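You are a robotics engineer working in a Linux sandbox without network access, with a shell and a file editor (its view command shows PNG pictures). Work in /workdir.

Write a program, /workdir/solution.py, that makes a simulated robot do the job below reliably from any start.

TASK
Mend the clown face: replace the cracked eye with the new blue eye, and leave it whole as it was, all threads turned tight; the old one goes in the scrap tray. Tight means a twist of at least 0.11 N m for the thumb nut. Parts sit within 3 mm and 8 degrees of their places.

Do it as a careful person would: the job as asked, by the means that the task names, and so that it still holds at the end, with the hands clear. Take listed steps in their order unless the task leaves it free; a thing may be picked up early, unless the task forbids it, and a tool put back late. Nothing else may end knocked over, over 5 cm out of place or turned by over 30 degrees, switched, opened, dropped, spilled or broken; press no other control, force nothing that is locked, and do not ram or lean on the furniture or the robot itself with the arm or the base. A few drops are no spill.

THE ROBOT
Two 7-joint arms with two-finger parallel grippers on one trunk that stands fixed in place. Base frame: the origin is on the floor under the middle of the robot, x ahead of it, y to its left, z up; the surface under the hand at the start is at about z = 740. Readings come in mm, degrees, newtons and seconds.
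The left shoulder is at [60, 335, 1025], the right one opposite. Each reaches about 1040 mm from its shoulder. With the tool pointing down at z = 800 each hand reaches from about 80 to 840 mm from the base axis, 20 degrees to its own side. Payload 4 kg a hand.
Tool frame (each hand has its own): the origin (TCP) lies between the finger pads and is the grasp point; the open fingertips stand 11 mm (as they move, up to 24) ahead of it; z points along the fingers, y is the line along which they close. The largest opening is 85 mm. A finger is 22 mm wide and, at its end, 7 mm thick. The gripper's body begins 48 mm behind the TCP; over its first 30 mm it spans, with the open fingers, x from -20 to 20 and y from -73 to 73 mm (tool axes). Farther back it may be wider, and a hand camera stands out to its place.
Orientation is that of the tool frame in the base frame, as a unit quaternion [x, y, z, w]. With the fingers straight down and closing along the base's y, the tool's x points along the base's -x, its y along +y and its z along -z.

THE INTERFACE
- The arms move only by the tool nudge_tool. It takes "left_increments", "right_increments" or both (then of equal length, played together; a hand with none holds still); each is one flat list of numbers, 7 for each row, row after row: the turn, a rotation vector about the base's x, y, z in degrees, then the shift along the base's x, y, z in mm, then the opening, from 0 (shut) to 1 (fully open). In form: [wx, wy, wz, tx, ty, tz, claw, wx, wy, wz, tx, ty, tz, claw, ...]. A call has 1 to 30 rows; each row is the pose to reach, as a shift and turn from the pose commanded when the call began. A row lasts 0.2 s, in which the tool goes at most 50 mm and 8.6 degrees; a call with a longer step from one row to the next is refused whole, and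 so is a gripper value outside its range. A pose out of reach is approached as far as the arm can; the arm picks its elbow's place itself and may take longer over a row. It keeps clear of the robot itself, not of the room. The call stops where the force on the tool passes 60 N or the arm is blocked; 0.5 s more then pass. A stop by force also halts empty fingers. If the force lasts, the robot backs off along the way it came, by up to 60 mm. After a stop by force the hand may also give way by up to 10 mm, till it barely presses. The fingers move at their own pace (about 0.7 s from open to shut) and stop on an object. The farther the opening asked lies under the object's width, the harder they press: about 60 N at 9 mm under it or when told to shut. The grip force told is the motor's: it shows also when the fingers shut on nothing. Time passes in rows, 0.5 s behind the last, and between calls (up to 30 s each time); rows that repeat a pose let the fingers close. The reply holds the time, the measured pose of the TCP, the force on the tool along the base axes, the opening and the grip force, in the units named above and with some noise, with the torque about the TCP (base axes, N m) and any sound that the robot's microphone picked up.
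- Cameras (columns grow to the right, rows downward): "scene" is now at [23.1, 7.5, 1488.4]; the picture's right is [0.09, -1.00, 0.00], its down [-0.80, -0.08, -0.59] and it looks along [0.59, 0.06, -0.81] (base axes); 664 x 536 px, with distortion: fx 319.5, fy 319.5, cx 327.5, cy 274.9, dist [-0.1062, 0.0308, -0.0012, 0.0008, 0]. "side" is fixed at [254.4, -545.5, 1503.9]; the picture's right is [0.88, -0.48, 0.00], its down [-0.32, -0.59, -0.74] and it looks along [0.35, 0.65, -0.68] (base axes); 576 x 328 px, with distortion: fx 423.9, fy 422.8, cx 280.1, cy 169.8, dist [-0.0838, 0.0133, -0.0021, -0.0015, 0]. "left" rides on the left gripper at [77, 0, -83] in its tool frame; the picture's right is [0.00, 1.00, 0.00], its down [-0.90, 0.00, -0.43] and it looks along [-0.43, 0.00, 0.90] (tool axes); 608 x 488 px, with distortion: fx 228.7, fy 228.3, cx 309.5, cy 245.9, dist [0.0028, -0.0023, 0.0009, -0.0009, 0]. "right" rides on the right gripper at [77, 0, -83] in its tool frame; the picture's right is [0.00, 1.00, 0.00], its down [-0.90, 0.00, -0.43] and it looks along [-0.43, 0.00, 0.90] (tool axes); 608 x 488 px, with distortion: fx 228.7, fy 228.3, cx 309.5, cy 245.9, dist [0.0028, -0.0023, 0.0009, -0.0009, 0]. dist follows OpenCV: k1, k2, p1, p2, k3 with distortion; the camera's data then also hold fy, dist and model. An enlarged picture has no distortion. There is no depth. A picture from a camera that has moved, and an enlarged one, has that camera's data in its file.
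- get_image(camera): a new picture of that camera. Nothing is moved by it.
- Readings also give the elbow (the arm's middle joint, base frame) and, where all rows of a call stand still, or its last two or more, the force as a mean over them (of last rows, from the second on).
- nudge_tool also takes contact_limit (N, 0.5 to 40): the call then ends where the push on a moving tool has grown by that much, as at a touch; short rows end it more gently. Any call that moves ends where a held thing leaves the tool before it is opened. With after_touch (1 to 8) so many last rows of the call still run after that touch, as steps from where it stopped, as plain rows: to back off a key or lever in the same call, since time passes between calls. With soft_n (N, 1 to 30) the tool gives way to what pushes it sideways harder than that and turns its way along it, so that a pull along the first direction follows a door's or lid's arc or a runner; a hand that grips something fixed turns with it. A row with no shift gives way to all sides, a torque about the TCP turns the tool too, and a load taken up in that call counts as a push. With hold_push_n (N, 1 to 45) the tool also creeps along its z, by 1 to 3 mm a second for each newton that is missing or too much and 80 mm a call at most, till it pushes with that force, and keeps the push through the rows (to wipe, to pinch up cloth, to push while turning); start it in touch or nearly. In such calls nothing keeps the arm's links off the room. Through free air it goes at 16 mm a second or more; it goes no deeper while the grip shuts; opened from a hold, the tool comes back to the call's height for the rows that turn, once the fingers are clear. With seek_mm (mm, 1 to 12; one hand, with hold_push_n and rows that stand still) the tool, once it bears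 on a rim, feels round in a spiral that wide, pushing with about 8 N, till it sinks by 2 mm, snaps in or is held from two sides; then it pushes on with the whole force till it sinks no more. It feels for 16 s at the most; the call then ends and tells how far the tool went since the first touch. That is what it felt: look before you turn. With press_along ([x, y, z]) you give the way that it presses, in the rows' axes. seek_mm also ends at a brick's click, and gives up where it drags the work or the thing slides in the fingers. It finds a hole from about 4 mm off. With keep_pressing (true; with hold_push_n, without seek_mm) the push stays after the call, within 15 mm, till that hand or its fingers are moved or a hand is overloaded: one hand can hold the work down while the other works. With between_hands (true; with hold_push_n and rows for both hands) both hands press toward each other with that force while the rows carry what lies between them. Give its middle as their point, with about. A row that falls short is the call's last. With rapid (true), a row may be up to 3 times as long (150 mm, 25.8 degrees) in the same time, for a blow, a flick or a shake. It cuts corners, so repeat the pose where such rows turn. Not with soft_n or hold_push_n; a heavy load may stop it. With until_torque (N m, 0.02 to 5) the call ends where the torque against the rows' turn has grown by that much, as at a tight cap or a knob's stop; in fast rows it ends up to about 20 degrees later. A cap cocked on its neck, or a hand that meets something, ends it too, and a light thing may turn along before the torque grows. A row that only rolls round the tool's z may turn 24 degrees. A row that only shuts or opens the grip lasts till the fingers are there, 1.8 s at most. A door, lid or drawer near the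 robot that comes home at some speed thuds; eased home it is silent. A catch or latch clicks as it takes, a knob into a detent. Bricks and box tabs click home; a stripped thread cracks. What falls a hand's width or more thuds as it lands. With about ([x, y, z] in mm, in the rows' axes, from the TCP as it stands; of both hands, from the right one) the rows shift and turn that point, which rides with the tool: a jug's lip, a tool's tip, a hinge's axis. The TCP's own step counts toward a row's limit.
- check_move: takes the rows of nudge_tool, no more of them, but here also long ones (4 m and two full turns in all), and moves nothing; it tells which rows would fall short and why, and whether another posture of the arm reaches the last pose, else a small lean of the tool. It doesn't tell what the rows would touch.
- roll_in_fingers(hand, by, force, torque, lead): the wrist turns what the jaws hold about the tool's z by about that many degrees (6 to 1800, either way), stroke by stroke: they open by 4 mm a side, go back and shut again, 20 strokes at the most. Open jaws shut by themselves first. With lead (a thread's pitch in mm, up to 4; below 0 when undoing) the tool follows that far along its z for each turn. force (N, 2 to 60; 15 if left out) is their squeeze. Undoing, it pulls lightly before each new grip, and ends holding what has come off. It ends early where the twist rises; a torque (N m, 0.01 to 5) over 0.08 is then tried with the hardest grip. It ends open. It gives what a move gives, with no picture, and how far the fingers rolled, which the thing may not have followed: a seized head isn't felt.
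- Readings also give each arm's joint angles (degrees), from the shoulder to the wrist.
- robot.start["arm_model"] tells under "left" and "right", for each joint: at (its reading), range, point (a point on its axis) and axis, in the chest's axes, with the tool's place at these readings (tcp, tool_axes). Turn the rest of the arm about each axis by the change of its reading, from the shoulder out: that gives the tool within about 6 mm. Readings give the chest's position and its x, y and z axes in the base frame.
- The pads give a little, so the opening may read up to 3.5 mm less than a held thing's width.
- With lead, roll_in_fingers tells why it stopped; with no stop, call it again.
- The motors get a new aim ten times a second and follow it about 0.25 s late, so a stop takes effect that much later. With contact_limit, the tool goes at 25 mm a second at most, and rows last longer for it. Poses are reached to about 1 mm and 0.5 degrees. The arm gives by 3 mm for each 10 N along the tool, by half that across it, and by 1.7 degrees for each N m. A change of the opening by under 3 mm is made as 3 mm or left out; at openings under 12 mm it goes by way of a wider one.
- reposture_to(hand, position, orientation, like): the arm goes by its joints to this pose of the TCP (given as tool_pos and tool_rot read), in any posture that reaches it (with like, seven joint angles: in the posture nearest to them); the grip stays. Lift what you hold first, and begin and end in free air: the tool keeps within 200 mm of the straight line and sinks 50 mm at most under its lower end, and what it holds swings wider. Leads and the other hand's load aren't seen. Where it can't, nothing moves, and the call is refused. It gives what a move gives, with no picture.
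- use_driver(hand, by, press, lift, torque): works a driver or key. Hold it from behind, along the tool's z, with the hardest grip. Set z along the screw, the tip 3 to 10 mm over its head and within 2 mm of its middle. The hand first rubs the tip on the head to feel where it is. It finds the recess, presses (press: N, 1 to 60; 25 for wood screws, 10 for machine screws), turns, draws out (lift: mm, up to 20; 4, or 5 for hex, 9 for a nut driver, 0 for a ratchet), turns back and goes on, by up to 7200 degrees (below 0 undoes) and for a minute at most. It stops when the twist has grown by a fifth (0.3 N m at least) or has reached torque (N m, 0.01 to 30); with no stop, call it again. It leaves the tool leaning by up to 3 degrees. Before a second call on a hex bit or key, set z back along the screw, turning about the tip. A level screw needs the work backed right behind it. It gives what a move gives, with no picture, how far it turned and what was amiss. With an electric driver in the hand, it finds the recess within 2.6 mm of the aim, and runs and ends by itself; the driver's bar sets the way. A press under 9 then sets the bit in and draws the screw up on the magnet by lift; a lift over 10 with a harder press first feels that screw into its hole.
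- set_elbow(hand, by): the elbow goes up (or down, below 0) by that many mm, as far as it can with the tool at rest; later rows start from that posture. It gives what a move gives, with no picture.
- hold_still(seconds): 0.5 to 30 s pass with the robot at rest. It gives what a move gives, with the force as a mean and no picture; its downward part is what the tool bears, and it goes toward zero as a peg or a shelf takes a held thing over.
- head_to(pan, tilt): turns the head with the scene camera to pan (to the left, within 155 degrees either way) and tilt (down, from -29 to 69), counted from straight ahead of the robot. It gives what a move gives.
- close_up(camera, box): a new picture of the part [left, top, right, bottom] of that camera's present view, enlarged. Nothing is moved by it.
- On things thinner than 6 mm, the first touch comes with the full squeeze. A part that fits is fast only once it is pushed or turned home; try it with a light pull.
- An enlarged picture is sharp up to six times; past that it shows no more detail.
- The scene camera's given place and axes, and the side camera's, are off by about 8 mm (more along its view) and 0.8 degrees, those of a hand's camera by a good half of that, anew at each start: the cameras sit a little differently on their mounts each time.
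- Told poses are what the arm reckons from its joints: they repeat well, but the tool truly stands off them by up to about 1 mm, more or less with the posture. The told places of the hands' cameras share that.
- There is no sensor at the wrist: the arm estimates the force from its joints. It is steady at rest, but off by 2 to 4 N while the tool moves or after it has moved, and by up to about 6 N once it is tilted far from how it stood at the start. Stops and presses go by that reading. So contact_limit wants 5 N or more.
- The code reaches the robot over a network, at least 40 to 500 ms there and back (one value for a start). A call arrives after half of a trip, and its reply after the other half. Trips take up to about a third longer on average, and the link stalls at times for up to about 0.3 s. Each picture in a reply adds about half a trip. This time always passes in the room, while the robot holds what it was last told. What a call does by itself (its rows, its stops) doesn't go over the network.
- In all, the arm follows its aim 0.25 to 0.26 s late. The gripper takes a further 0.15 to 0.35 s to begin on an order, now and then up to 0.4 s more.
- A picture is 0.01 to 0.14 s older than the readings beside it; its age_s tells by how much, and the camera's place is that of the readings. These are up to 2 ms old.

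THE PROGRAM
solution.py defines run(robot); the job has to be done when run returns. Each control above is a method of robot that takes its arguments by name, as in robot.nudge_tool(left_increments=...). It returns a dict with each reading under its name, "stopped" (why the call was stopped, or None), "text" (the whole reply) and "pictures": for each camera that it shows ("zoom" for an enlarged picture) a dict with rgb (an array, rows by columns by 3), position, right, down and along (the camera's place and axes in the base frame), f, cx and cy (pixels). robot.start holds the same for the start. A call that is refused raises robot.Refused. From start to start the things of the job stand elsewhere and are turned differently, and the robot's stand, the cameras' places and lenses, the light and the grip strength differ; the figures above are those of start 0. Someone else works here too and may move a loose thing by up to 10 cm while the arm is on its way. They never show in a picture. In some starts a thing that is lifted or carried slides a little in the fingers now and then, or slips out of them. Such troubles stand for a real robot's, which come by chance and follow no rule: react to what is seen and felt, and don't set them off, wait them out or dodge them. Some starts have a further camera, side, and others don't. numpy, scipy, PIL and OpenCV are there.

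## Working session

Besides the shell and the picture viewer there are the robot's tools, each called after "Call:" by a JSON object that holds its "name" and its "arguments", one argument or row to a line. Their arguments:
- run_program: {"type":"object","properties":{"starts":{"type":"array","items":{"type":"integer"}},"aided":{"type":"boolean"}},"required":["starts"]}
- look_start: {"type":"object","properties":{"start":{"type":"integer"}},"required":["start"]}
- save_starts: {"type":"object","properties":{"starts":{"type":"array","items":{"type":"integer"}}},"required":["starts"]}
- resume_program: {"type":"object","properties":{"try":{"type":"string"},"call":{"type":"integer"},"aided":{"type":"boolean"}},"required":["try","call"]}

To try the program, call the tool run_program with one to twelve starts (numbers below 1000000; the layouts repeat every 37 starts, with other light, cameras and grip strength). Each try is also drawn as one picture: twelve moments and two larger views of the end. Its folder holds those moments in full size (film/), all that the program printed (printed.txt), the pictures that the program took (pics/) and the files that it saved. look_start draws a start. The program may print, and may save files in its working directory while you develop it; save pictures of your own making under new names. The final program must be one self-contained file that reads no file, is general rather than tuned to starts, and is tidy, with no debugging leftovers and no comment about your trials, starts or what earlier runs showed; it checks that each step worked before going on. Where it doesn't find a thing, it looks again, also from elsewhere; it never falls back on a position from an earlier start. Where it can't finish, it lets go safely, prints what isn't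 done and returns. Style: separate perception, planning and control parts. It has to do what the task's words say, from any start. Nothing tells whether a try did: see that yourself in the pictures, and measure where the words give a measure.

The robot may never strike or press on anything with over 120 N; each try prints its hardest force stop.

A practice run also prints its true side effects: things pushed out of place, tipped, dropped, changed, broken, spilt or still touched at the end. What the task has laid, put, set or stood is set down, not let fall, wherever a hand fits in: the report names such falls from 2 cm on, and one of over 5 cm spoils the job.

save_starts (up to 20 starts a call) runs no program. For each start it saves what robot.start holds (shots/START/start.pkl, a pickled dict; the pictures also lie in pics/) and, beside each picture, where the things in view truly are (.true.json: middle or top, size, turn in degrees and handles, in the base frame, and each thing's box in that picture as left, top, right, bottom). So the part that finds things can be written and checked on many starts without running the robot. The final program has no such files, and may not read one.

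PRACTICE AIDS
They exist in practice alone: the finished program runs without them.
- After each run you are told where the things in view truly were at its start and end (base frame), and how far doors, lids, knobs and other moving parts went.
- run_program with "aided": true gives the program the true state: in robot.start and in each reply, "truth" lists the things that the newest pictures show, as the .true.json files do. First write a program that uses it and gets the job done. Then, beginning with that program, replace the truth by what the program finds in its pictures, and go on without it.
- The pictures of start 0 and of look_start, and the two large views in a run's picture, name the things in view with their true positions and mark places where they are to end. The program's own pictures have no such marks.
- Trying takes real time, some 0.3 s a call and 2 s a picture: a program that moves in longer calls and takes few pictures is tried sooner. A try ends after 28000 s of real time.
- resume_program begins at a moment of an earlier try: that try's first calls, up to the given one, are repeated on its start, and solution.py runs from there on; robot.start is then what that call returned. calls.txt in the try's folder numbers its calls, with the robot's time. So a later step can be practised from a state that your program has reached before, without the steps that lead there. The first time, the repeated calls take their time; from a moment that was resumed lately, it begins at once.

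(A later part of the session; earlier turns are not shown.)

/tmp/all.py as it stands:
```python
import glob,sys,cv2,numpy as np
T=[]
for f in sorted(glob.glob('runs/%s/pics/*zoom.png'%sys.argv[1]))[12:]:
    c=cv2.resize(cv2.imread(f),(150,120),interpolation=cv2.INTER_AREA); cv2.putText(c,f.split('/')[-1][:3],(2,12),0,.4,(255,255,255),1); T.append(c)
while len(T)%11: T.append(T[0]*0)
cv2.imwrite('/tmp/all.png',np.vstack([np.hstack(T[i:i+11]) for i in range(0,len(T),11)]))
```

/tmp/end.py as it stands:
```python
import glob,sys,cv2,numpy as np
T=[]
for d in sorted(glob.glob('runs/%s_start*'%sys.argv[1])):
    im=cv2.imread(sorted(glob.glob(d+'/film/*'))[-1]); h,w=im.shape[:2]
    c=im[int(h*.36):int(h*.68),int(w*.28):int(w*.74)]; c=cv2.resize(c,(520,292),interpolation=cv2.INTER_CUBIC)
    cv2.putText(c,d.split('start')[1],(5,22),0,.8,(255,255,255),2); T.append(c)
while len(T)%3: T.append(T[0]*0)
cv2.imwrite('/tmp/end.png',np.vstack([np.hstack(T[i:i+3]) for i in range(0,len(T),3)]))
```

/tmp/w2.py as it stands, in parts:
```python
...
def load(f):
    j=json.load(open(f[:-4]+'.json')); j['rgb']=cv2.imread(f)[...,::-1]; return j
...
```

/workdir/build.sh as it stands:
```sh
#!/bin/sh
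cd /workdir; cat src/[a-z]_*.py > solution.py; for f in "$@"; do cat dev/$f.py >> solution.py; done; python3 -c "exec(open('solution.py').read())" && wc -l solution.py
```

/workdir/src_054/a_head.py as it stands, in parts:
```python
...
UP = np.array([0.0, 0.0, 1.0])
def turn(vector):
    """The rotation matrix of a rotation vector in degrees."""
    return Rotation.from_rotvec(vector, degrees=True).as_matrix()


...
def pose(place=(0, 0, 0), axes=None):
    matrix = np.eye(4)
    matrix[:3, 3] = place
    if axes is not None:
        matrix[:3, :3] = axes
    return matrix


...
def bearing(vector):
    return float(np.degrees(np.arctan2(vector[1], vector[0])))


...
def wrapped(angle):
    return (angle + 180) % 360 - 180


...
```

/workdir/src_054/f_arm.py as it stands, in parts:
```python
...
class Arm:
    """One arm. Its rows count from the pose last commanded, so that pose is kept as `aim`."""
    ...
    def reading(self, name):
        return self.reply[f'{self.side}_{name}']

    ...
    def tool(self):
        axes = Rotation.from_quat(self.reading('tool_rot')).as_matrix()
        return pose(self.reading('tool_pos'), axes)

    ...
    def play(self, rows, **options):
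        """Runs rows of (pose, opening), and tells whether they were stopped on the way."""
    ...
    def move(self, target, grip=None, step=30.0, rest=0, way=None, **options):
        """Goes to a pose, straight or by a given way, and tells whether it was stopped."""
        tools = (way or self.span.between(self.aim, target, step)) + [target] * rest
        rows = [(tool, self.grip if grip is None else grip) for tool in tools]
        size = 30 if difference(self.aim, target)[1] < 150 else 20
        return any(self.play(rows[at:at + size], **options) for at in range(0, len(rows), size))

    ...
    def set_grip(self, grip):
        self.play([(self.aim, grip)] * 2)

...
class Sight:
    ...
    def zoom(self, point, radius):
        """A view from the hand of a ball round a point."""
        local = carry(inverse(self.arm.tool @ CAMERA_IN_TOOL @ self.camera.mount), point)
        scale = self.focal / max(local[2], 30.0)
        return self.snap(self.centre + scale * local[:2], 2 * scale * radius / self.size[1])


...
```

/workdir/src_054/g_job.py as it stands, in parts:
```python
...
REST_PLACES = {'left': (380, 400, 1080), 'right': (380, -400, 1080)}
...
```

View /tmp/end.png

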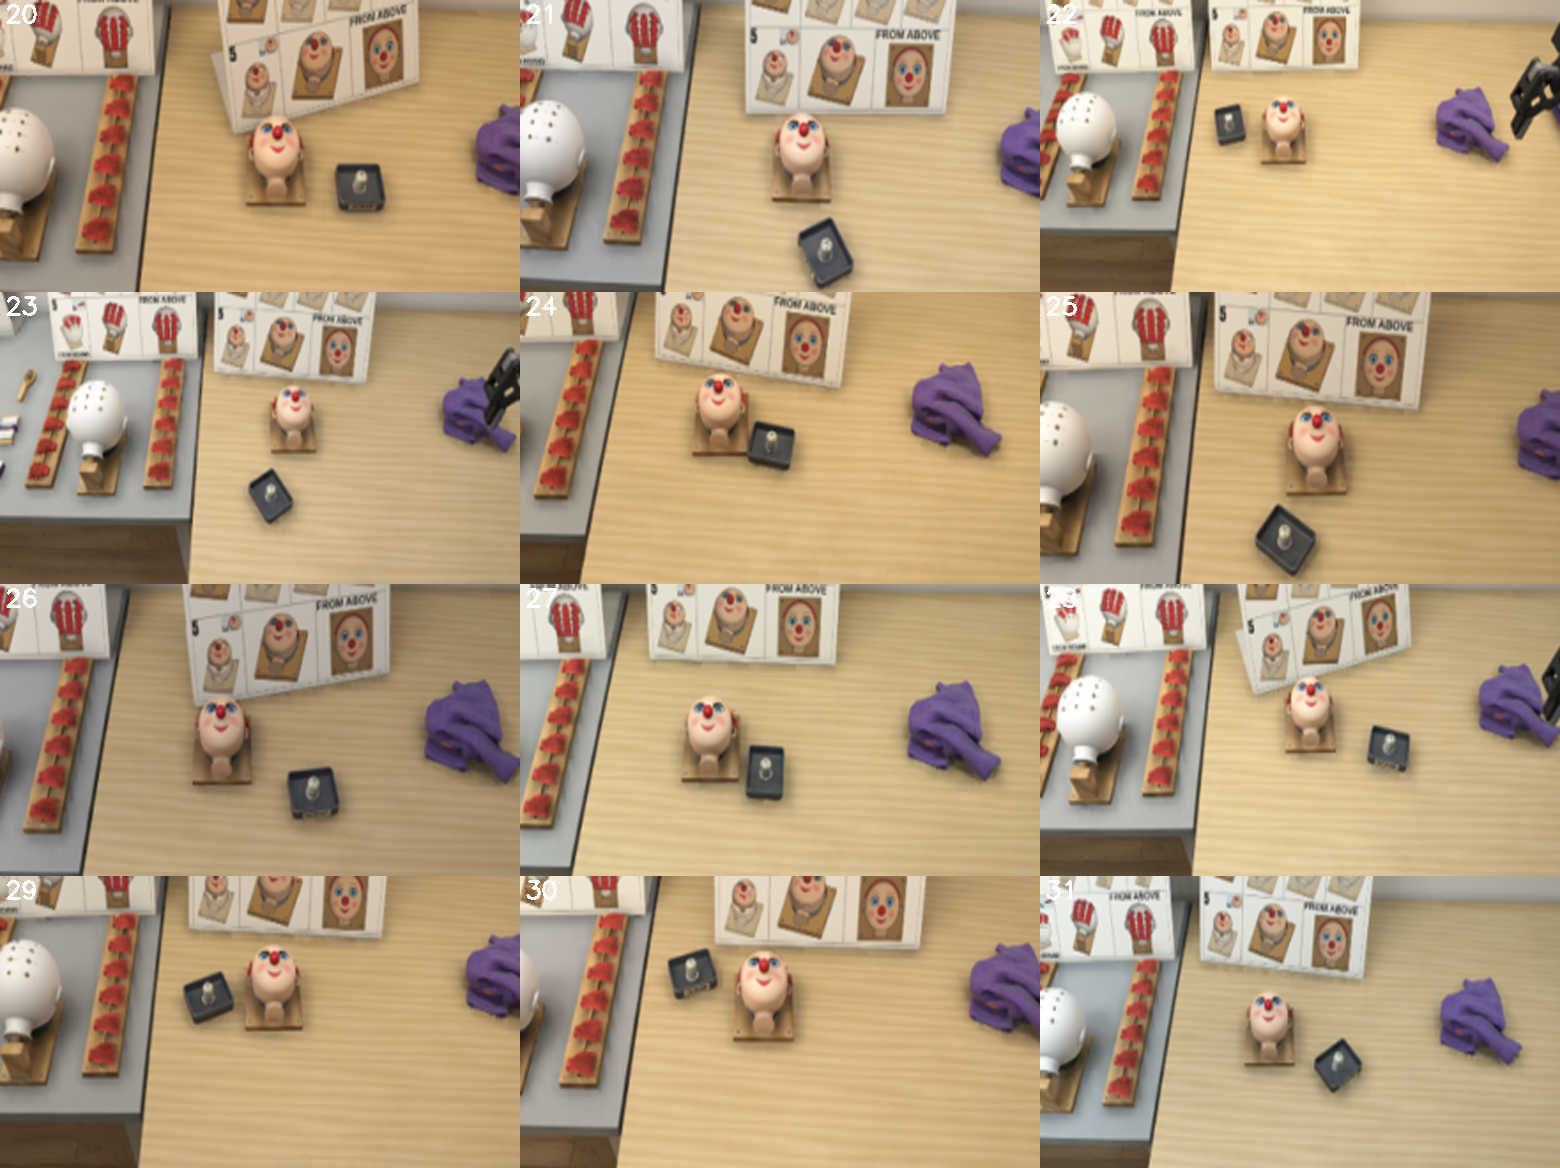

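View /tmp/all.png

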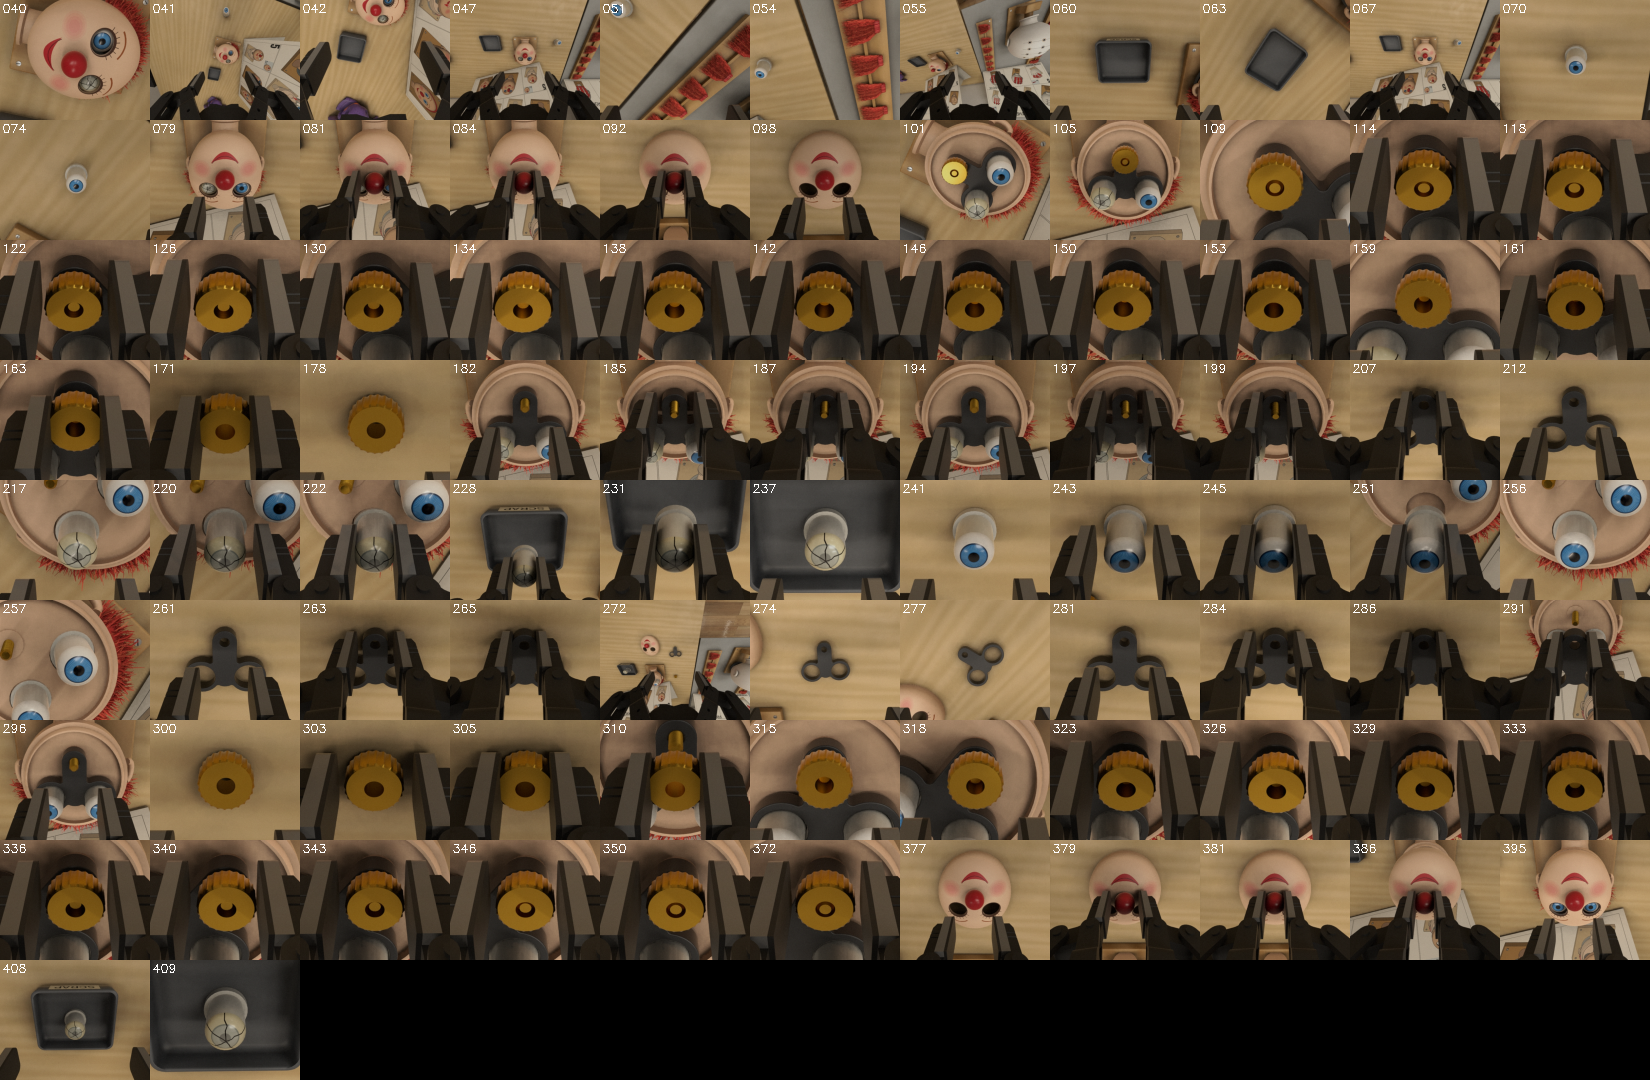

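```bash
cd /workdir; cat > /tmp/seq.py <<'E'
import glob,sys,json
for d in sorted(glob.glob('runs/%s_start*'%sys.argv[1])):
    F=[(f.split('/')[-1][:3],json.load(open(f))) for f in sorted(glob.glob(d+'/pics/*zoom.json'))]
    def f(j): return j.get('f') or j.get('fx')
    C=[l.split()[3] for l in open(d+'/calls.txt')]
    s=''; k=0
    for c in C:
        if c=='close_up': s+='W' if f(F[k][1])<330 else '.'; k+=1
        elif c=='check_move': s+='|'
    print(d[5:],s)
E
python3 /tmp/seq.py 056
```

```text
056_start20 .W.W..W......W.W..W..W..|...|................|...|.|.|...|...|..|....|..|...|...|...|W..|...|..|...|.............|...|.|...
056_start21 .W.W..W......W.W..W..|...|................|...|..|...|..|....|..|...|...|...|..|...|...........|...|....
056_start22 .W.W..W......W.W..W..|...|.|..............|...|.|.|...|..|....|..|...|...|...|..|...|.............|...|W..|...|....
056_start23 .W.W..W......W.W..W..|...|.|...............|...|..|...|...|..|....|.|.|...|...|...|..|...|..............|...|....
056_start24 .W.W..W......W.W..W..|...|.|...............|...|..|...|..|....|..|...|...|...|..|...|.............|.W..|...|....
056_start25 .W.W..W......W.W..W..W..|...|................|...|..|...|..|....|..|...|...|...|..|...|..............|...|....
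056_start26 .W.W..W......W.W..W..|...|...............|...|..|...|..|....|..|...|...|...|..|...|..............|...|....
056_start27 .W.W..W......W.W..W..|...|................|...|..|...|..|....|..|...|...|...|..|...|..............|...|....
056_start28 .W.W..W......W.W..W..|...|.|...............|...|..|...|..|....|..|...|...|...|..|...|.............|...|.|...
056_start29 .W.W..W......W.W..W..|...|.|...............|...|..|...|..|....|..|...|...|...|..|...|..............|...|....
056_start30 .W.W..W......W.W..W..|...|................|...|..|...|..|....|..|...|...|...|..|...|.............|...|....
056_start31 .W.W..W......W.W..W..|...|.|..............|...|..|...|..|....|..|...|...|...|..|...|.............|...|....
```

Call:
{"name": "run_program", "arguments": {
  "starts": [32,33,34,35,36]
}}

```text
start 32: the program ran to its end; ended at 690 s after 322 calls; force stops 0; side effects: none; picture: runs/057_start32/film.png
truly, at the start (base frame, mm): blue eye middle [664.0, 53.0, 804.0], turned -90.0 degrees; blue eye middle [557.0, 126.0, 757.0], turned -94.0 degrees; face plate middle [655.0, 35.0, 818.0], turned -90.0 degrees; cracked eye middle [664.0, 17.0, 804.0], turned -90.0 degrees; mend scrap top [691.0, 205.0, 744.0], turned 168.0 degrees; pinned hair strip middle [535.0, 354.0, 756.0], turned 0.0 degrees; pinned hair strip middle [591.0, 354.0, 756.0], turned 0.0 degrees; pinned hair strip middle [647.0, 354.0, 756.0], turned 0.0 degrees
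truly, at the end (base frame, mm): blue eye middle [664.0, 53.0, 804.0], turned -90.0 degrees; blue eye middle [664.0, 17.0, 804.0], turned -134.0 degrees; face plate middle [655.0, 35.0, 818.0], turned -88.0 degrees; cracked eye middle [691.0, 204.0, 761.0], turned -53.0 degrees; mend scrap top [691.0, 205.0, 744.0], turned 168.0 degrees; pinned hair strip middle [535.0, 354.0, 756.0], turned 0.0 degrees; pinned hair strip middle [591.0, 354.0, 756.0], turned 0.0 degrees; pinned hair strip middle [647.0, 354.0, 756.0], turned 0.0 degrees
The clown face is mended, and the cracked eye is in the scrap tray.

start 33: the program ran to its end; ended at 612 s after 339 calls; force stops 0; side effects: none; picture: runs/057_start33/film.png
truly, at the start (base frame, mm): blue eye middle [614.0, 3.0, 804.0], turned -90.0 degrees; blue eye middle [715.0, 36.0, 757.0], turned 78.0 degrees; face plate middle [605.0, -15.0, 818.0], turned -90.0 degrees; cracked eye middle [614.0, -33.0, 804.0], turned -90.0 degrees; mend scrap top [465.0, -72.0, 744.0], turned 2.0 degrees; scrap tray middle [465.0, -72.0, 751.0], turned 2.0 degrees; pinned hair strip middle [485.0, 304.0, 756.0], turned 0.0 degrees; pinned hair strip middle [541.0, 304.0, 756.0], turned 0.0 degrees; pinned hair strip middle [597.0, 304.0, 756.0], turned 0.0 degrees; pinned hair strip middle [653.0, 304.0, 756.0], turned 0.0 degrees; leaflet middle [870.0, -39.0, 873.0], turned -86.0 degrees; purple doll t-shirt middle [633.0, -502.0, 761.0], its own corners (two of the hem, then the upper outer ends) [[572.0, -581.0, 742.0], [622.0, -566.0, 762.0], [727.0, -581.0, 743.0], [596.0, -409.0, 741.0]], the middle of its top edge [720.0, -531.0, 748.0], 26% lying open; pinned hair strip middle [709.0, 304.0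, 756.0], turned 0.0 degrees
truly, at the end (base frame, mm): blue eye middle [614.0, -33.0, 804.0], turned 9.0 degrees; face plate middle [605.0, -15.0, 818.0], turned -92.0 degrees; cracked eye middle [465.0, -72.0, 761.0], turned -38.0 degrees; mend scrap top [465.0, -72.0, 744.0], turned 2.0 degrees; doll eye box middle [485.0, 720.0, 748.0], turned -6.0 degrees; purple doll t-shirt middle [633.0, -502.0, 761.0], its own corners (two of the hem, then the upper outer ends) [[572.0, -581.0, 742.0], [622.0, -566.0, 762.0], [727.0, -581.0, 743.0], [596.0, -409.0, 741.0]], the middle of its top edge [720.0, -531.0, 748.0], 26% lying open
The clown face is mended, and the cracked eye is in the scrap tray.

start 34: the program ran to its end; ended at 641 s after 337 calls; force stops 0; side effects: none; picture: runs/057_start34/film.png
truly, at the start (base frame, mm): blue eye middle [614.0, 3.0, 804.0], turned -90.0 degrees; blue eye middle [522.0, 102.0, 757.0], turned 72.0 degrees; face plate middle [605.0, -15.0, 818.0], turned -90.0 degrees; cracked eye middle [614.0, -33.0, 804.0], turned -90.0 degrees; mend scrap top [434.0, -62.0, 744.0], turned -78.0 degrees; pinned hair strip middle [485.0, 304.0, 756.0], turned 0.0 degrees; pinned hair strip middle [541.0, 304.0, 756.0], turned 0.0 degrees; pinned hair strip middle [597.0, 304.0, 756.0], turned 0.0 degrees; pinned hair strip middle [653.0, 304.0, 756.0], turned 0.0 degrees; pinned hair strip middle [709.0, 304.0, 756.0], turned 0.0 degrees; scrap tray middle [434.0, -62.0, 751.0], turned -78.0 degrees; pinned hair strip middle [765.0, 304.0, 756.0], turned 0.0 degrees; purple doll t-shirt middle [633.0, -502.0, 761.0], its own corners (two of the hem, then the upper outer ends) [[572.0, -581.0, 742.0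], [622.0, -566.0, 762.0], [727.0, -581.0, 743.0], [596.0, -409.0, 741.0]], the middle of its top edge [720.0, -531.0, 748.0], 26% lying open
truly, at the end (base frame, mm): blue eye middle [614.0, 3.0, 804.0], turned -90.0 degrees; blue eye middle [614.0, -33.0, 804.0], turned 22.0 degrees; face plate middle [605.0, -15.0, 818.0], turned -89.0 degrees; cracked eye middle [435.0, -62.0, 761.0], turned -38.0 degrees; mend scrap top [434.0, -62.0, 744.0], turned -78.0 degrees; doll eye box middle [485.0, 720.0, 748.0], turned -6.0 degrees; purple doll t-shirt middle [633.0, -502.0, 761.0], its own corners (two of the hem, then the upper outer ends) [[572.0, -581.0, 742.0], [622.0, -566.0, 762.0], [727.0, -581.0, 743.0], [596.0, -409.0, 741.0]], the middle of its top edge [720.0, -531.0, 748.0], 26% lying open
The clown face is mended, and the cracked eye is in the scrap tray.

start 35: the program ran to its end; ended at 791 s after 441 calls; force stops 0; side effects: none; picture: runs/057_start35/film.png
truly, at the start (base frame, mm): blue eye middle [811.0, 62.0, 757.0], turned -45.0 degrees; face plate middle [705.0, -115.0, 818.0], turned -90.0 degrees; cracked eye middle [714.0, -133.0, 804.0], turned -90.0 degrees; mend scrap top [501.0, -88.0, 744.0], turned -150.0 degrees; pinned hair strip middle [585.0, 204.0, 756.0], turned 0.0 degrees; scrap tray middle [501.0, -88.0, 751.0], turned -150.0 degrees; pinned hair strip middle [641.0, 204.0, 756.0], turned 0.0 degrees; pinned hair strip middle [697.0, 204.0, 756.0], turned 0.0 degrees; pinned hair strip middle [753.0, 204.0, 756.0], turned 0.0 degrees
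truly, at the end (base frame, mm): blue eye middle [714.0, -133.0, 804.0], turned -134.0 degrees; face plate middle [705.0, -115.0, 818.0], turned -90.0 degrees; cracked eye middle [501.0, -87.0, 761.0], turned -35.0 degrees; mend scrap top [501.0, -88.0, 744.0], turned -150.0 degrees; doll eye box middle [585.0, 620.0, 748.0], turned -6.0 degrees
The clown face is mended, and the cracked eye is in the scrap tray.

start 36: the program ran to its end; ended at 583 s after 332 calls; force stops 0; side effects: none; picture: runs/057_start36/film.png
truly, at the start (base frame, mm): blue eye middle [664.0, 103.0, 804.0], turned -90.0 degrees; blue eye middle [589.0, -55.0, 757.0], turned 69.0 degrees; face plate middle [655.0, 85.0, 818.0], turned -90.0 degrees; cracked eye middle [664.0, 67.0, 804.0], turned -90.0 degrees; mend scrap top [597.0, 251.0, 744.0], turned 43.0 degrees; scrap tray middle [597.0, 251.0, 751.0], turned 43.0 degrees; pinned hair strip middle [535.0, 404.0, 756.0], turned 0.0 degrees; pinned hair strip middle [591.0, 404.0, 756.0], turned 0.0 degrees; pinned hair strip middle [647.0, 404.0, 756.0], turned 0.0 degrees; pinned hair strip middle [703.0, 404.0, 756.0], turned 0.0 degrees; pinned hair strip middle [759.0, 404.0, 756.0], turned 0.0 degrees; pinned hair strip middle [815.0, 404.0, 756.0], turned 0.0 degrees
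truly, at the end (base frame, mm): blue eye middle [664.0, 103.0, 804.0], turned -90.0 degrees; blue eye middle [664.0, 67.0, 804.0], turned 129.0 degrees; face plate middle [655.0, 85.0, 818.0], turned -90.0 degrees; cracked eye middle [596.0, 252.0, 761.0], turned -147.0 degrees; mend scrap top [597.0, 251.0, 744.0], turned 43.0 degrees; pinned hair strip middle [535.0, 404.0, 756.0], turned 0.0 degrees; pinned hair strip middle [591.0, 404.0, 756.0], turned 0.0 degrees; pinned hair strip middle [647.0, 404.0, 756.0], turned 0.0 degrees; scrap tray middle [597.0, 251.0, 751.0], turned 43.0 degrees
The clown face is mended, and the cracked eye is in the scrap tray.
```

```bash
cd /workdir; cp solution.py final_056.py; cp -r src src_056; python3 /tmp/seq.py 057; python3 /tmp/end.py 057; python3 /tmp/all.py 057_start35
```

```text
057_start32 .W.W..W......W.W..W..|...|.|...............|...|..|...|..|....|..|...|...|...|..|...|..............|...|....
057_start33 .W.W..W......W.W..W..W..|...|................|...|..|...|..|....|..|...|...|...|..|...|.............|...|....
057_start34 .W.W..W......W.W..W..|...|.|...............|...|..|...|..|....|..|...|...|...|..|...|.............|.W..|...|....
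057_start35 .W.W..W......W.WWW..W..|...|.|...............|...|..|...|..|....|..|...|...|...|..|...|.W.....W.....W.....W.....|W..|...|.............|...|....
057_start36 .W.W..W......W.W..W..WW..|...|.|...............|...|..|...|..|....|..|...|...|...|..|...|..............|...|....
```

View /tmp/end.png

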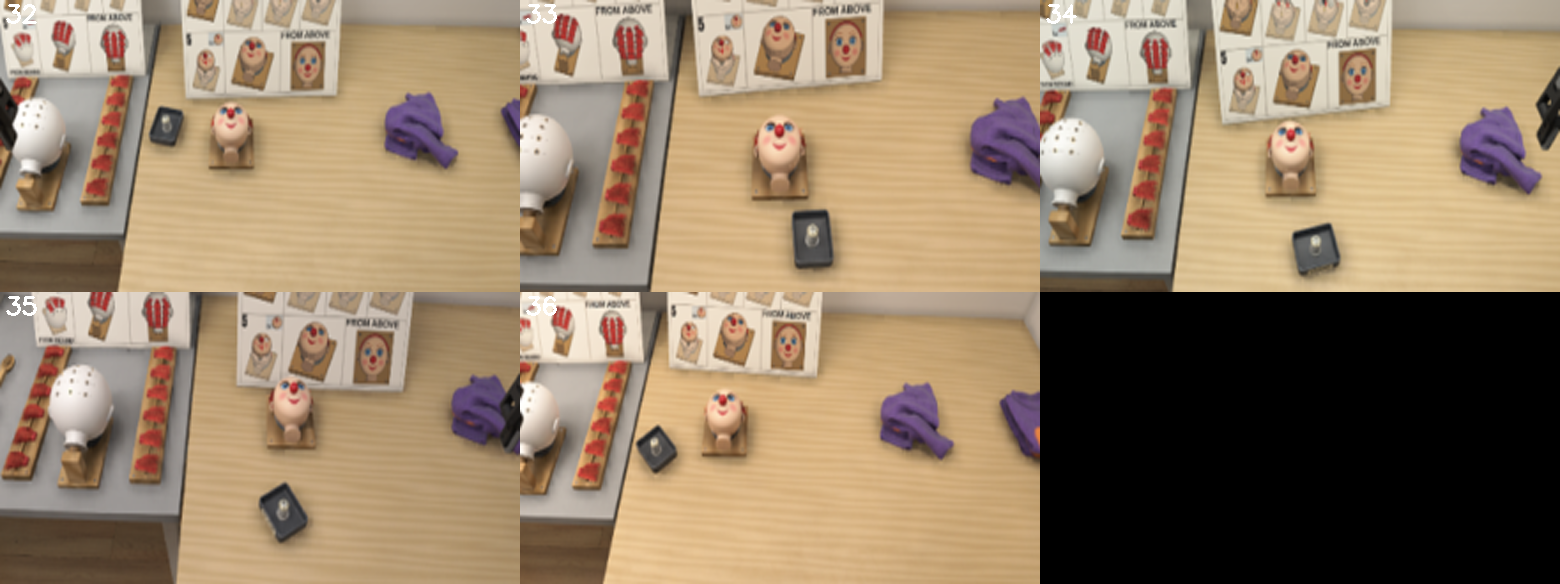

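View /tmp/all.png

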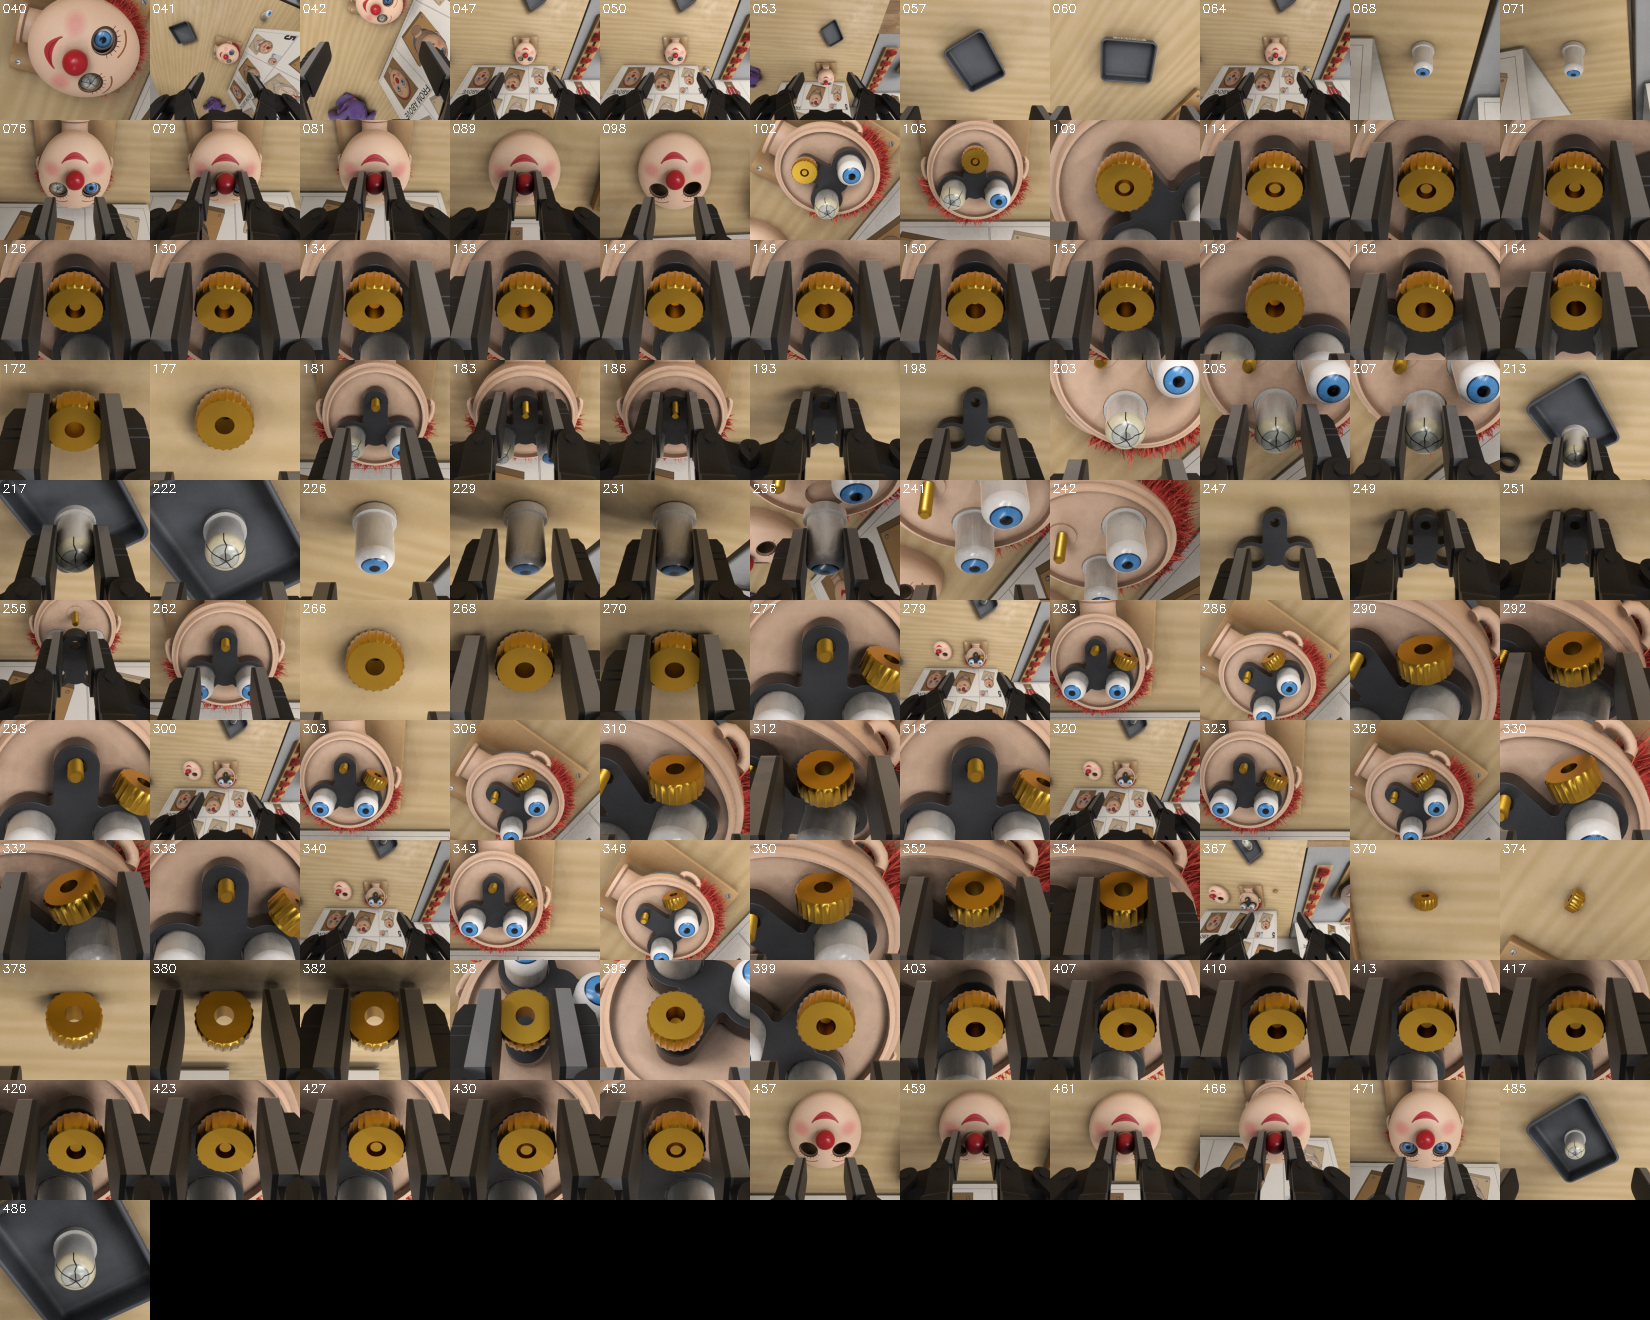

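```bash
cd /workdir; cat > /tmp/some.py <<'E'
import glob,sys,cv2,numpy as np
R=[]
for spec in sys.argv[1:]:
    run,a=spec.split(':'); F=sorted(glob.glob('runs/%s/pics/*zoom.png'%run)); a=int(a); T=[]
    for f in (F[a:a+11] if a>=0 or a+11<0 else F[a:]):
        c=cv2.resize(cv2.imread(f),(150,120),interpolation=cv2.INTER_AREA); cv2.putText(c,run[9:]+':'+f.split('/')[-1][:3],(2,12),0,.4,(255,255,255),1); T.append(c)
    while len(T)<11: T.append(T[0]*0)
    R.append(np.hstack(T))
cv2.imwrite('/tmp/all.png',np.vstack(R))
E
python3 /tmp/some.py 056_start22:-14 056_start24:-13 057_start34:-13 056_start23:42 056_start23:53 056_start22:40
```

```text
(no output)
```

View /tmp/all.png

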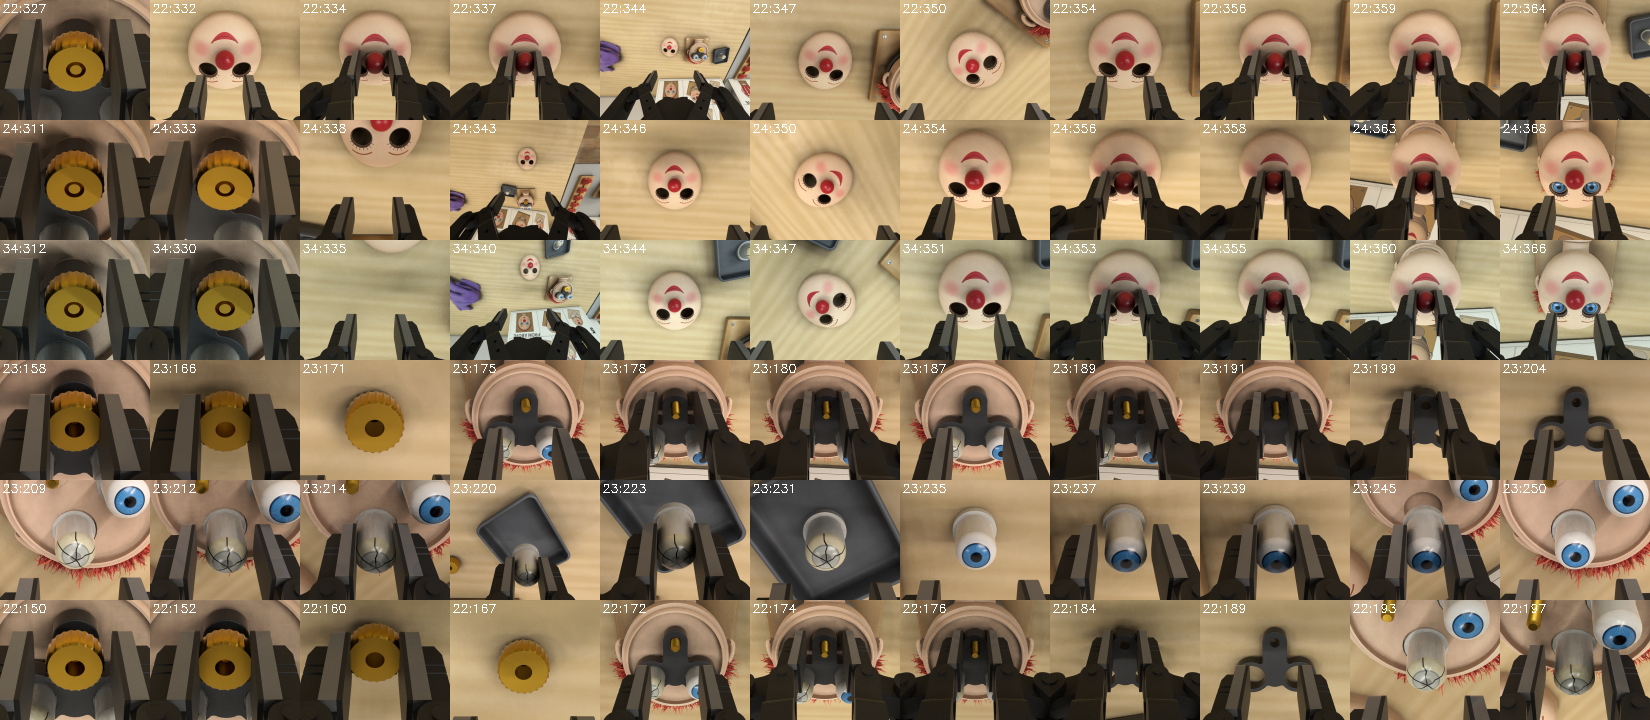

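```bash
cd /workdir; python3 - <<'E'
import glob
for d in sorted(glob.glob('runs/05[67]_start*')):
    C=[l.split() for l in open(d+'/calls.txt')]
    run=0; out=[]
    for i,c in enumerate(C[:-1]):
        if c[3]=='close_up' and run>=12 and run%4==0 and C[i+1][3]=='check_move': out.append((C[i-1][0],run//4))
        run=run+1 if c[3]=='nudge_tool' else 0
    print(d[5:],out)
E
cat > dev/x.py <<'E'
def _run(robot):
    arms = {side: Arm(robot, side) for side in REST_PLACES}
    a = min(arms.values(), key=lambda a: a.tool[2, 3])
    def nut():
        r = robot.close_up(camera=a.side, box=[250, 250, 350, 330])
        return [t for t in r.get('truth', []) if 'nut' in t['name']][0]['yaw']
    base = a.aim
    about = base @ pose((-5, 0, 0))
    y0 = bearing(base[:, 1]) - 90
    def at(angle): return pose(about[:3, 3], turn(UP * (angle - y0)) @ about[:3, :3]) @ pose((5, 0, 0))
    n0 = nut()
    # the same sweep with the nut tight and then with it loose; the second is the baseline
    out = []
    for rep in range(2):
        a.move(at(-36), 24, rest=2); a.set_grip(0); g = a.reading('grip_force'); row = []
        for angle in np.r_[np.arange(-35, -20, 1), np.arange(-20, 39, 2)]:
            a.play([(at(angle), 0)]); row.append((wrapped(nut() - n0), a.reading('ft_torque')[2]))
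        a.set_grip(24); out.append(np.array(row))
    b = out[1][:, 1].mean()
    print('grip %.0f N; loose mean %.2f sd %.2f; undo twist by nut angle:' % (g, b, out[1][:, 1].std()), ' '.join('%d:%.2f' % (n, b - t) for n, t in out[0] if n < 14))
E
./build.sh hook x; rm -f out.txt
```

```text
056_start20 [('329', 5)]
056_start21 [('313', 13)]
056_start22 [('287', 4)]
056_start23 [('301', 3)]
056_start24 [('290', 5)]
056_start25 [('295', 4)]
056_start26 [('280', 3)]
056_start27 [('283', 3)]
056_start28 [('286', 4)]
056_start29 [('288', 3)]
056_start30 [('288', 5)]
056_start31 [('287', 5)]
057_start32 [('285', 3)]
057_start33 [('303', 7)]
057_start34 [('286', 4)]
057_start35 [('405', 5)]
057_start36 [('296', 3)]
2105 solution.py
```

Call:
{"name": "resume_program", "arguments": {
  "try": "056_start21",
  "call": 313,
  "aided": true
}}

```text
start 21: the program ran to its end; ended at 679 s after 187 calls; force stops 0; side effects: none; picture: runs/058_start21/film.png
truly, at the start (base frame, mm): blue eye middle [652.0, 59.0, 757.0], turned 88.0 degrees; face plate middle [605.0, -65.0, 818.0], turned -90.0 degrees; cracked eye middle [614.0, -83.0, 804.0], turned -90.0 degrees; mend scrap top [451.0, -104.0, 744.0], turned -154.0 degrees; pinned hair strip middle [485.0, 254.0, 756.0], turned 0.0 degrees; pinned hair strip middle [541.0, 254.0, 756.0], turned 0.0 degrees; scrap tray middle [451.0, -104.0, 751.0], turned -154.0 degrees; pinned hair strip middle [597.0, 254.0, 756.0], turned 0.0 degrees; pinned hair strip middle [653.0, 254.0, 756.0], turned 0.0 degrees; leaflet middle [809.0, -161.0, 873.0], turned -89.0 degrees; pinned hair strip middle [709.0, 254.0, 756.0], turned 0.0 degrees
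truly, at the end (base frame, mm): blue eye middle [614.0, -47.0, 804.0], turned -90.0 degrees; blue eye middle [615.0, -82.0, 804.0], turned 37.0 degrees; eye clamp middle [602.0, -65.0, 798.0], turned -89.0 degrees; thumb nut middle [584.0, -65.0, 808.0], turned -44.0 degrees; face plate middle [605.0, -225.0, 766.0], turned -90.0 degrees; cracked eye middle [450.0, -104.0, 761.0], turned -44.0 degrees; mend scrap top [451.0, -104.0, 744.0], turned -154.0 degrees; scrap tray middle [451.0, -104.0, 751.0], turned -154.0 degrees; leaflet middle [809.0, -161.0, 873.0], turned -89.0 degrees; pinned hair strip middle [597.0, 254.0, 756.0], turned 0.0 degrees; pinned hair strip middle [541.0, 254.0, 756.0], turned 0.0 degrees; pinned hair strip middle [653.0, 254.0, 756.0], turned 0.0 degrees; pinned hair strip middle [485.0, 254.0, 756.0], turned 0.0 degrees; pinned hair strip middle [709.0, 254.0, 756.0], turned 0.0 degrees; pinned hair strip middle [765.0, 254.0, 756.0], turned 0.0 degrees; doll eye box middle [485.0, 670.0, 748.0], turned -6.0 degrees
grip 40 N; loose mean -0.00 sd 0.09; undo twist by nut angle: 0:0.12 0:0.20 0:0.09 0:0.09 0:0.16 0:-0.05 0:0.03 0:0.15 1:0.13 1:0.09 1:0.19 1:0.11 1:0.02 1:-0.01 1:0.07 1:0.22 1:0.15 1:-0.10 1:0.13 1:0.20 3:0.19 5:0.31 7:0.23 8:0.18 11:0.27 13:0.04
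```

Call:
{"name": "resume_program", "arguments": {
  "try": "057_start35",
  "call": 405,
  "aided": true
}}

```text
start 35: the program ran to its end; ended at 842 s after 187 calls; force stops 0; side effects: none; picture: runs/059_start35/film.png
truly, at the start (base frame, mm): blue eye middle [811.0, 62.0, 757.0], turned -45.0 degrees; face plate middle [705.0, -115.0, 818.0], turned -90.0 degrees; cracked eye middle [714.0, -133.0, 804.0], turned -90.0 degrees; mend scrap top [501.0, -88.0, 744.0], turned -150.0 degrees; pinned hair strip middle [585.0, 204.0, 756.0], turned 0.0 degrees; scrap tray middle [501.0, -88.0, 751.0], turned -150.0 degrees; pinned hair strip middle [641.0, 204.0, 756.0], turned 0.0 degrees; pinned hair strip middle [697.0, 204.0, 756.0], turned 0.0 degrees; pinned hair strip middle [753.0, 204.0, 756.0], turned 0.0 degrees
truly, at the end (base frame, mm): blue eye middle [715.0, -97.0, 804.0], turned -101.0 degrees; blue eye middle [714.0, -133.0, 804.0], turned -134.0 degrees; eye clamp middle [702.0, -115.0, 798.0], turned -90.0 degrees; thumb nut middle [684.0, -115.0, 808.0], turned 1.0 degrees; face plate middle [685.0, -275.0, 766.0], turned -90.0 degrees; cracked eye middle [501.0, -87.0, 761.0], turned -35.0 degrees; mend scrap top [501.0, -88.0, 744.0], turned -150.0 degrees; scrap tray middle [501.0, -88.0, 751.0], turned -150.0 degrees; leaflet middle [886.0, -199.0, 873.0], turned -91.0 degrees; pinned hair strip middle [697.0, 204.0, 756.0], turned 0.0 degrees; pinned hair strip middle [641.0, 204.0, 756.0], turned 0.0 degrees; pinned hair strip middle [753.0, 204.0, 756.0], turned 0.0 degrees; pinned hair strip middle [585.0, 204.0, 756.0], turned 0.0 degrees; pinned hair strip middle [809.0, 204.0, 756.0],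 turned 0.0 degrees; pinned hair strip middle [865.0, 204.0, 756.0], turned 0.0 degrees; doll eye box middle [585.0, 620.0, 748.0], turned -6.0 degrees
grip 54 N; loose mean 0.02 sd 0.08; undo twist by nut angle: 0:-0.14 0:-0.12 0:-0.15 0:-0.20 0:-0.16 0:-0.13 0:-0.14 0:-0.10 0:-0.05 0:0.09 1:0.12 1:0.14 2:0.10 3:0.13 4:0.21 5:0.15 7:0.16 9:0.12 12:0.04
```

Call:
{"name": "resume_program", "arguments": {
  "try": "056_start27",
  "call": 283,
  "aided": true
}}

```text
start 27: the program ran to its end; ended at 610 s after 187 calls; force stops 0; side effects: none; picture: runs/060_start27/film.png
truly, at the start (base frame, mm): blue eye middle [614.0, 103.0, 804.0], turned -90.0 degrees; blue eye middle [720.0, 100.0, 757.0], turned -143.0 degrees; face plate middle [605.0, 85.0, 818.0], turned -90.0 degrees; cracked eye middle [614.0, 67.0, 804.0], turned -90.0 degrees; mend scrap top [550.0, -21.0, 744.0], turned 175.0 degrees; scrap tray middle [550.0, -21.0, 751.0], turned 175.0 degrees; pinned hair strip middle [485.0, 404.0, 756.0], turned 0.0 degrees; pinned hair strip middle [541.0, 404.0, 756.0], turned 0.0 degrees; pinned hair strip middle [597.0, 404.0, 756.0], turned 0.0 degrees; pinned hair strip middle [653.0, 404.0, 756.0], turned 0.0 degrees; pinned hair strip middle [709.0, 404.0, 756.0], turned 0.0 degrees; pinned hair strip middle [765.0, 404.0, 756.0], turned 0.0 degrees; purple doll t-shirt middle [633.0, -402.0, 761.0], its own corners (two of the hem, then the upper outer ends) [[572.0, -481.0, 742.0], [622.0, -466.0, 762.0], [727.0, -481.0, 743.0], [596.0, -309.0, 741.0]], the middle of its top edge [720.0, -431.0, 748.0], 26% lying open
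truly, at the end (base frame, mm): blue eye middle [614.0, 103.0, 804.0], turned -90.0 degrees; blue eye middle [615.0, 67.0, 804.0], turned -82.0 degrees; eye clamp middle [602.0, 85.0, 798.0], turned -88.0 degrees; thumb nut middle [584.0, 85.0, 808.0], turned -74.0 degrees; face plate middle [435.0, 85.0, 766.0], turned -90.0 degrees; cracked eye middle [550.0, -22.0, 761.0], turned -155.0 degrees; mend scrap top [550.0, -21.0, 744.0], turned 175.0 degrees; scrap tray middle [550.0, -21.0, 751.0], turned 175.0 degrees; leaflet middle [885.0, 24.0, 873.0], turned -92.0 degrees; pinned hair strip middle [597.0, 404.0, 756.0], turned 0.0 degrees; pinned hair strip middle [541.0, 404.0, 756.0], turned 0.0 degrees; pinned hair strip middle [653.0, 404.0, 756.0], turned 0.0 degrees; pinned hair strip middle [485.0, 404.0, 756.0], turned 0.0 degrees; pinned hair strip middle [709.0, 404.0, 756.0], turned 0.0 degrees; pinned hair strip middle [765.0, 404.0, 756.0], turned 0.0 degrees
grip 54 N; loose mean 0.19 sd 0.08; undo twist by nut angle: 0:0.25 1:0.33 2:0.34 2:0.26 3:0.30 4:0.13 4:0.20 5:0.16 6:0.29 7:0.20 7:0.37 8:0.32 9:0.27 10:0.18 11:0.32 12:0.30
```

Call:
{"name": "resume_program", "arguments": {
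  "try": "057_start36",
  "call": 296,
  "aided": true
}}

```text
start 36: the program ran to its end; ended at 631 s after 187 calls; force stops 0; side effects: none; picture: runs/061_start36/film.png
truly, at the start (base frame, mm): blue eye middle [664.0, 103.0, 804.0], turned -90.0 degrees; blue eye middle [589.0, -55.0, 757.0], turned 69.0 degrees; face plate middle [655.0, 85.0, 818.0], turned -90.0 degrees; cracked eye middle [664.0, 67.0, 804.0], turned -90.0 degrees; mend scrap top [597.0, 251.0, 744.0], turned 43.0 degrees; scrap tray middle [597.0, 251.0, 751.0], turned 43.0 degrees; pinned hair strip middle [535.0, 404.0, 756.0], turned 0.0 degrees; pinned hair strip middle [591.0, 404.0, 756.0], turned 0.0 degrees; pinned hair strip middle [647.0, 404.0, 756.0], turned 0.0 degrees; pinned hair strip middle [703.0, 404.0, 756.0], turned 0.0 degrees; pinned hair strip middle [759.0, 404.0, 756.0], turned 0.0 degrees; pinned hair strip middle [815.0, 404.0, 756.0], turned 0.0 degrees
truly, at the end (base frame, mm): blue eye middle [664.0, 103.0, 804.0], turned -90.0 degrees; blue eye middle [665.0, 68.0, 804.0], turned 128.0 degrees; eye clamp middle [652.0, 86.0, 798.0], turned -89.0 degrees; thumb nut middle [634.0, 85.0, 808.0], turned -11.0 degrees; face plate middle [485.0, 85.0, 766.0], turned -90.0 degrees; cracked eye middle [596.0, 252.0, 761.0], turned -147.0 degrees; mend scrap top [597.0, 251.0, 744.0], turned 43.0 degrees; scrap tray middle [597.0, 251.0, 751.0], turned 43.0 degrees; leaflet middle [914.0, 44.0, 873.0], turned -94.0 degrees; pinned hair strip middle [647.0, 404.0, 756.0], turned 0.0 degrees; pinned hair strip middle [591.0, 404.0, 756.0], turned 0.0 degrees; pinned hair strip middle [703.0, 404.0, 756.0], turned 0.0 degrees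; pinned hair strip middle [535.0, 404.0, 756.0], turned 0.0 degrees; pinned hair strip middle [759.0, 404.0, 756.0], turned 0.0 degrees; pinned hair strip middle [815.0, 404.0, 756.0], turned 0.0 degrees
grip 40 N; loose mean 0.06 sd 0.08; undo twist by nut angle: 0:0.14 1:0.26 2:0.30 3:0.28 4:0.10 4:0.27 5:0.28 6:0.26 7:0.21 8:0.09 9:0.18 10:0.08 11:0.06 12:0.21 13:0.10
```

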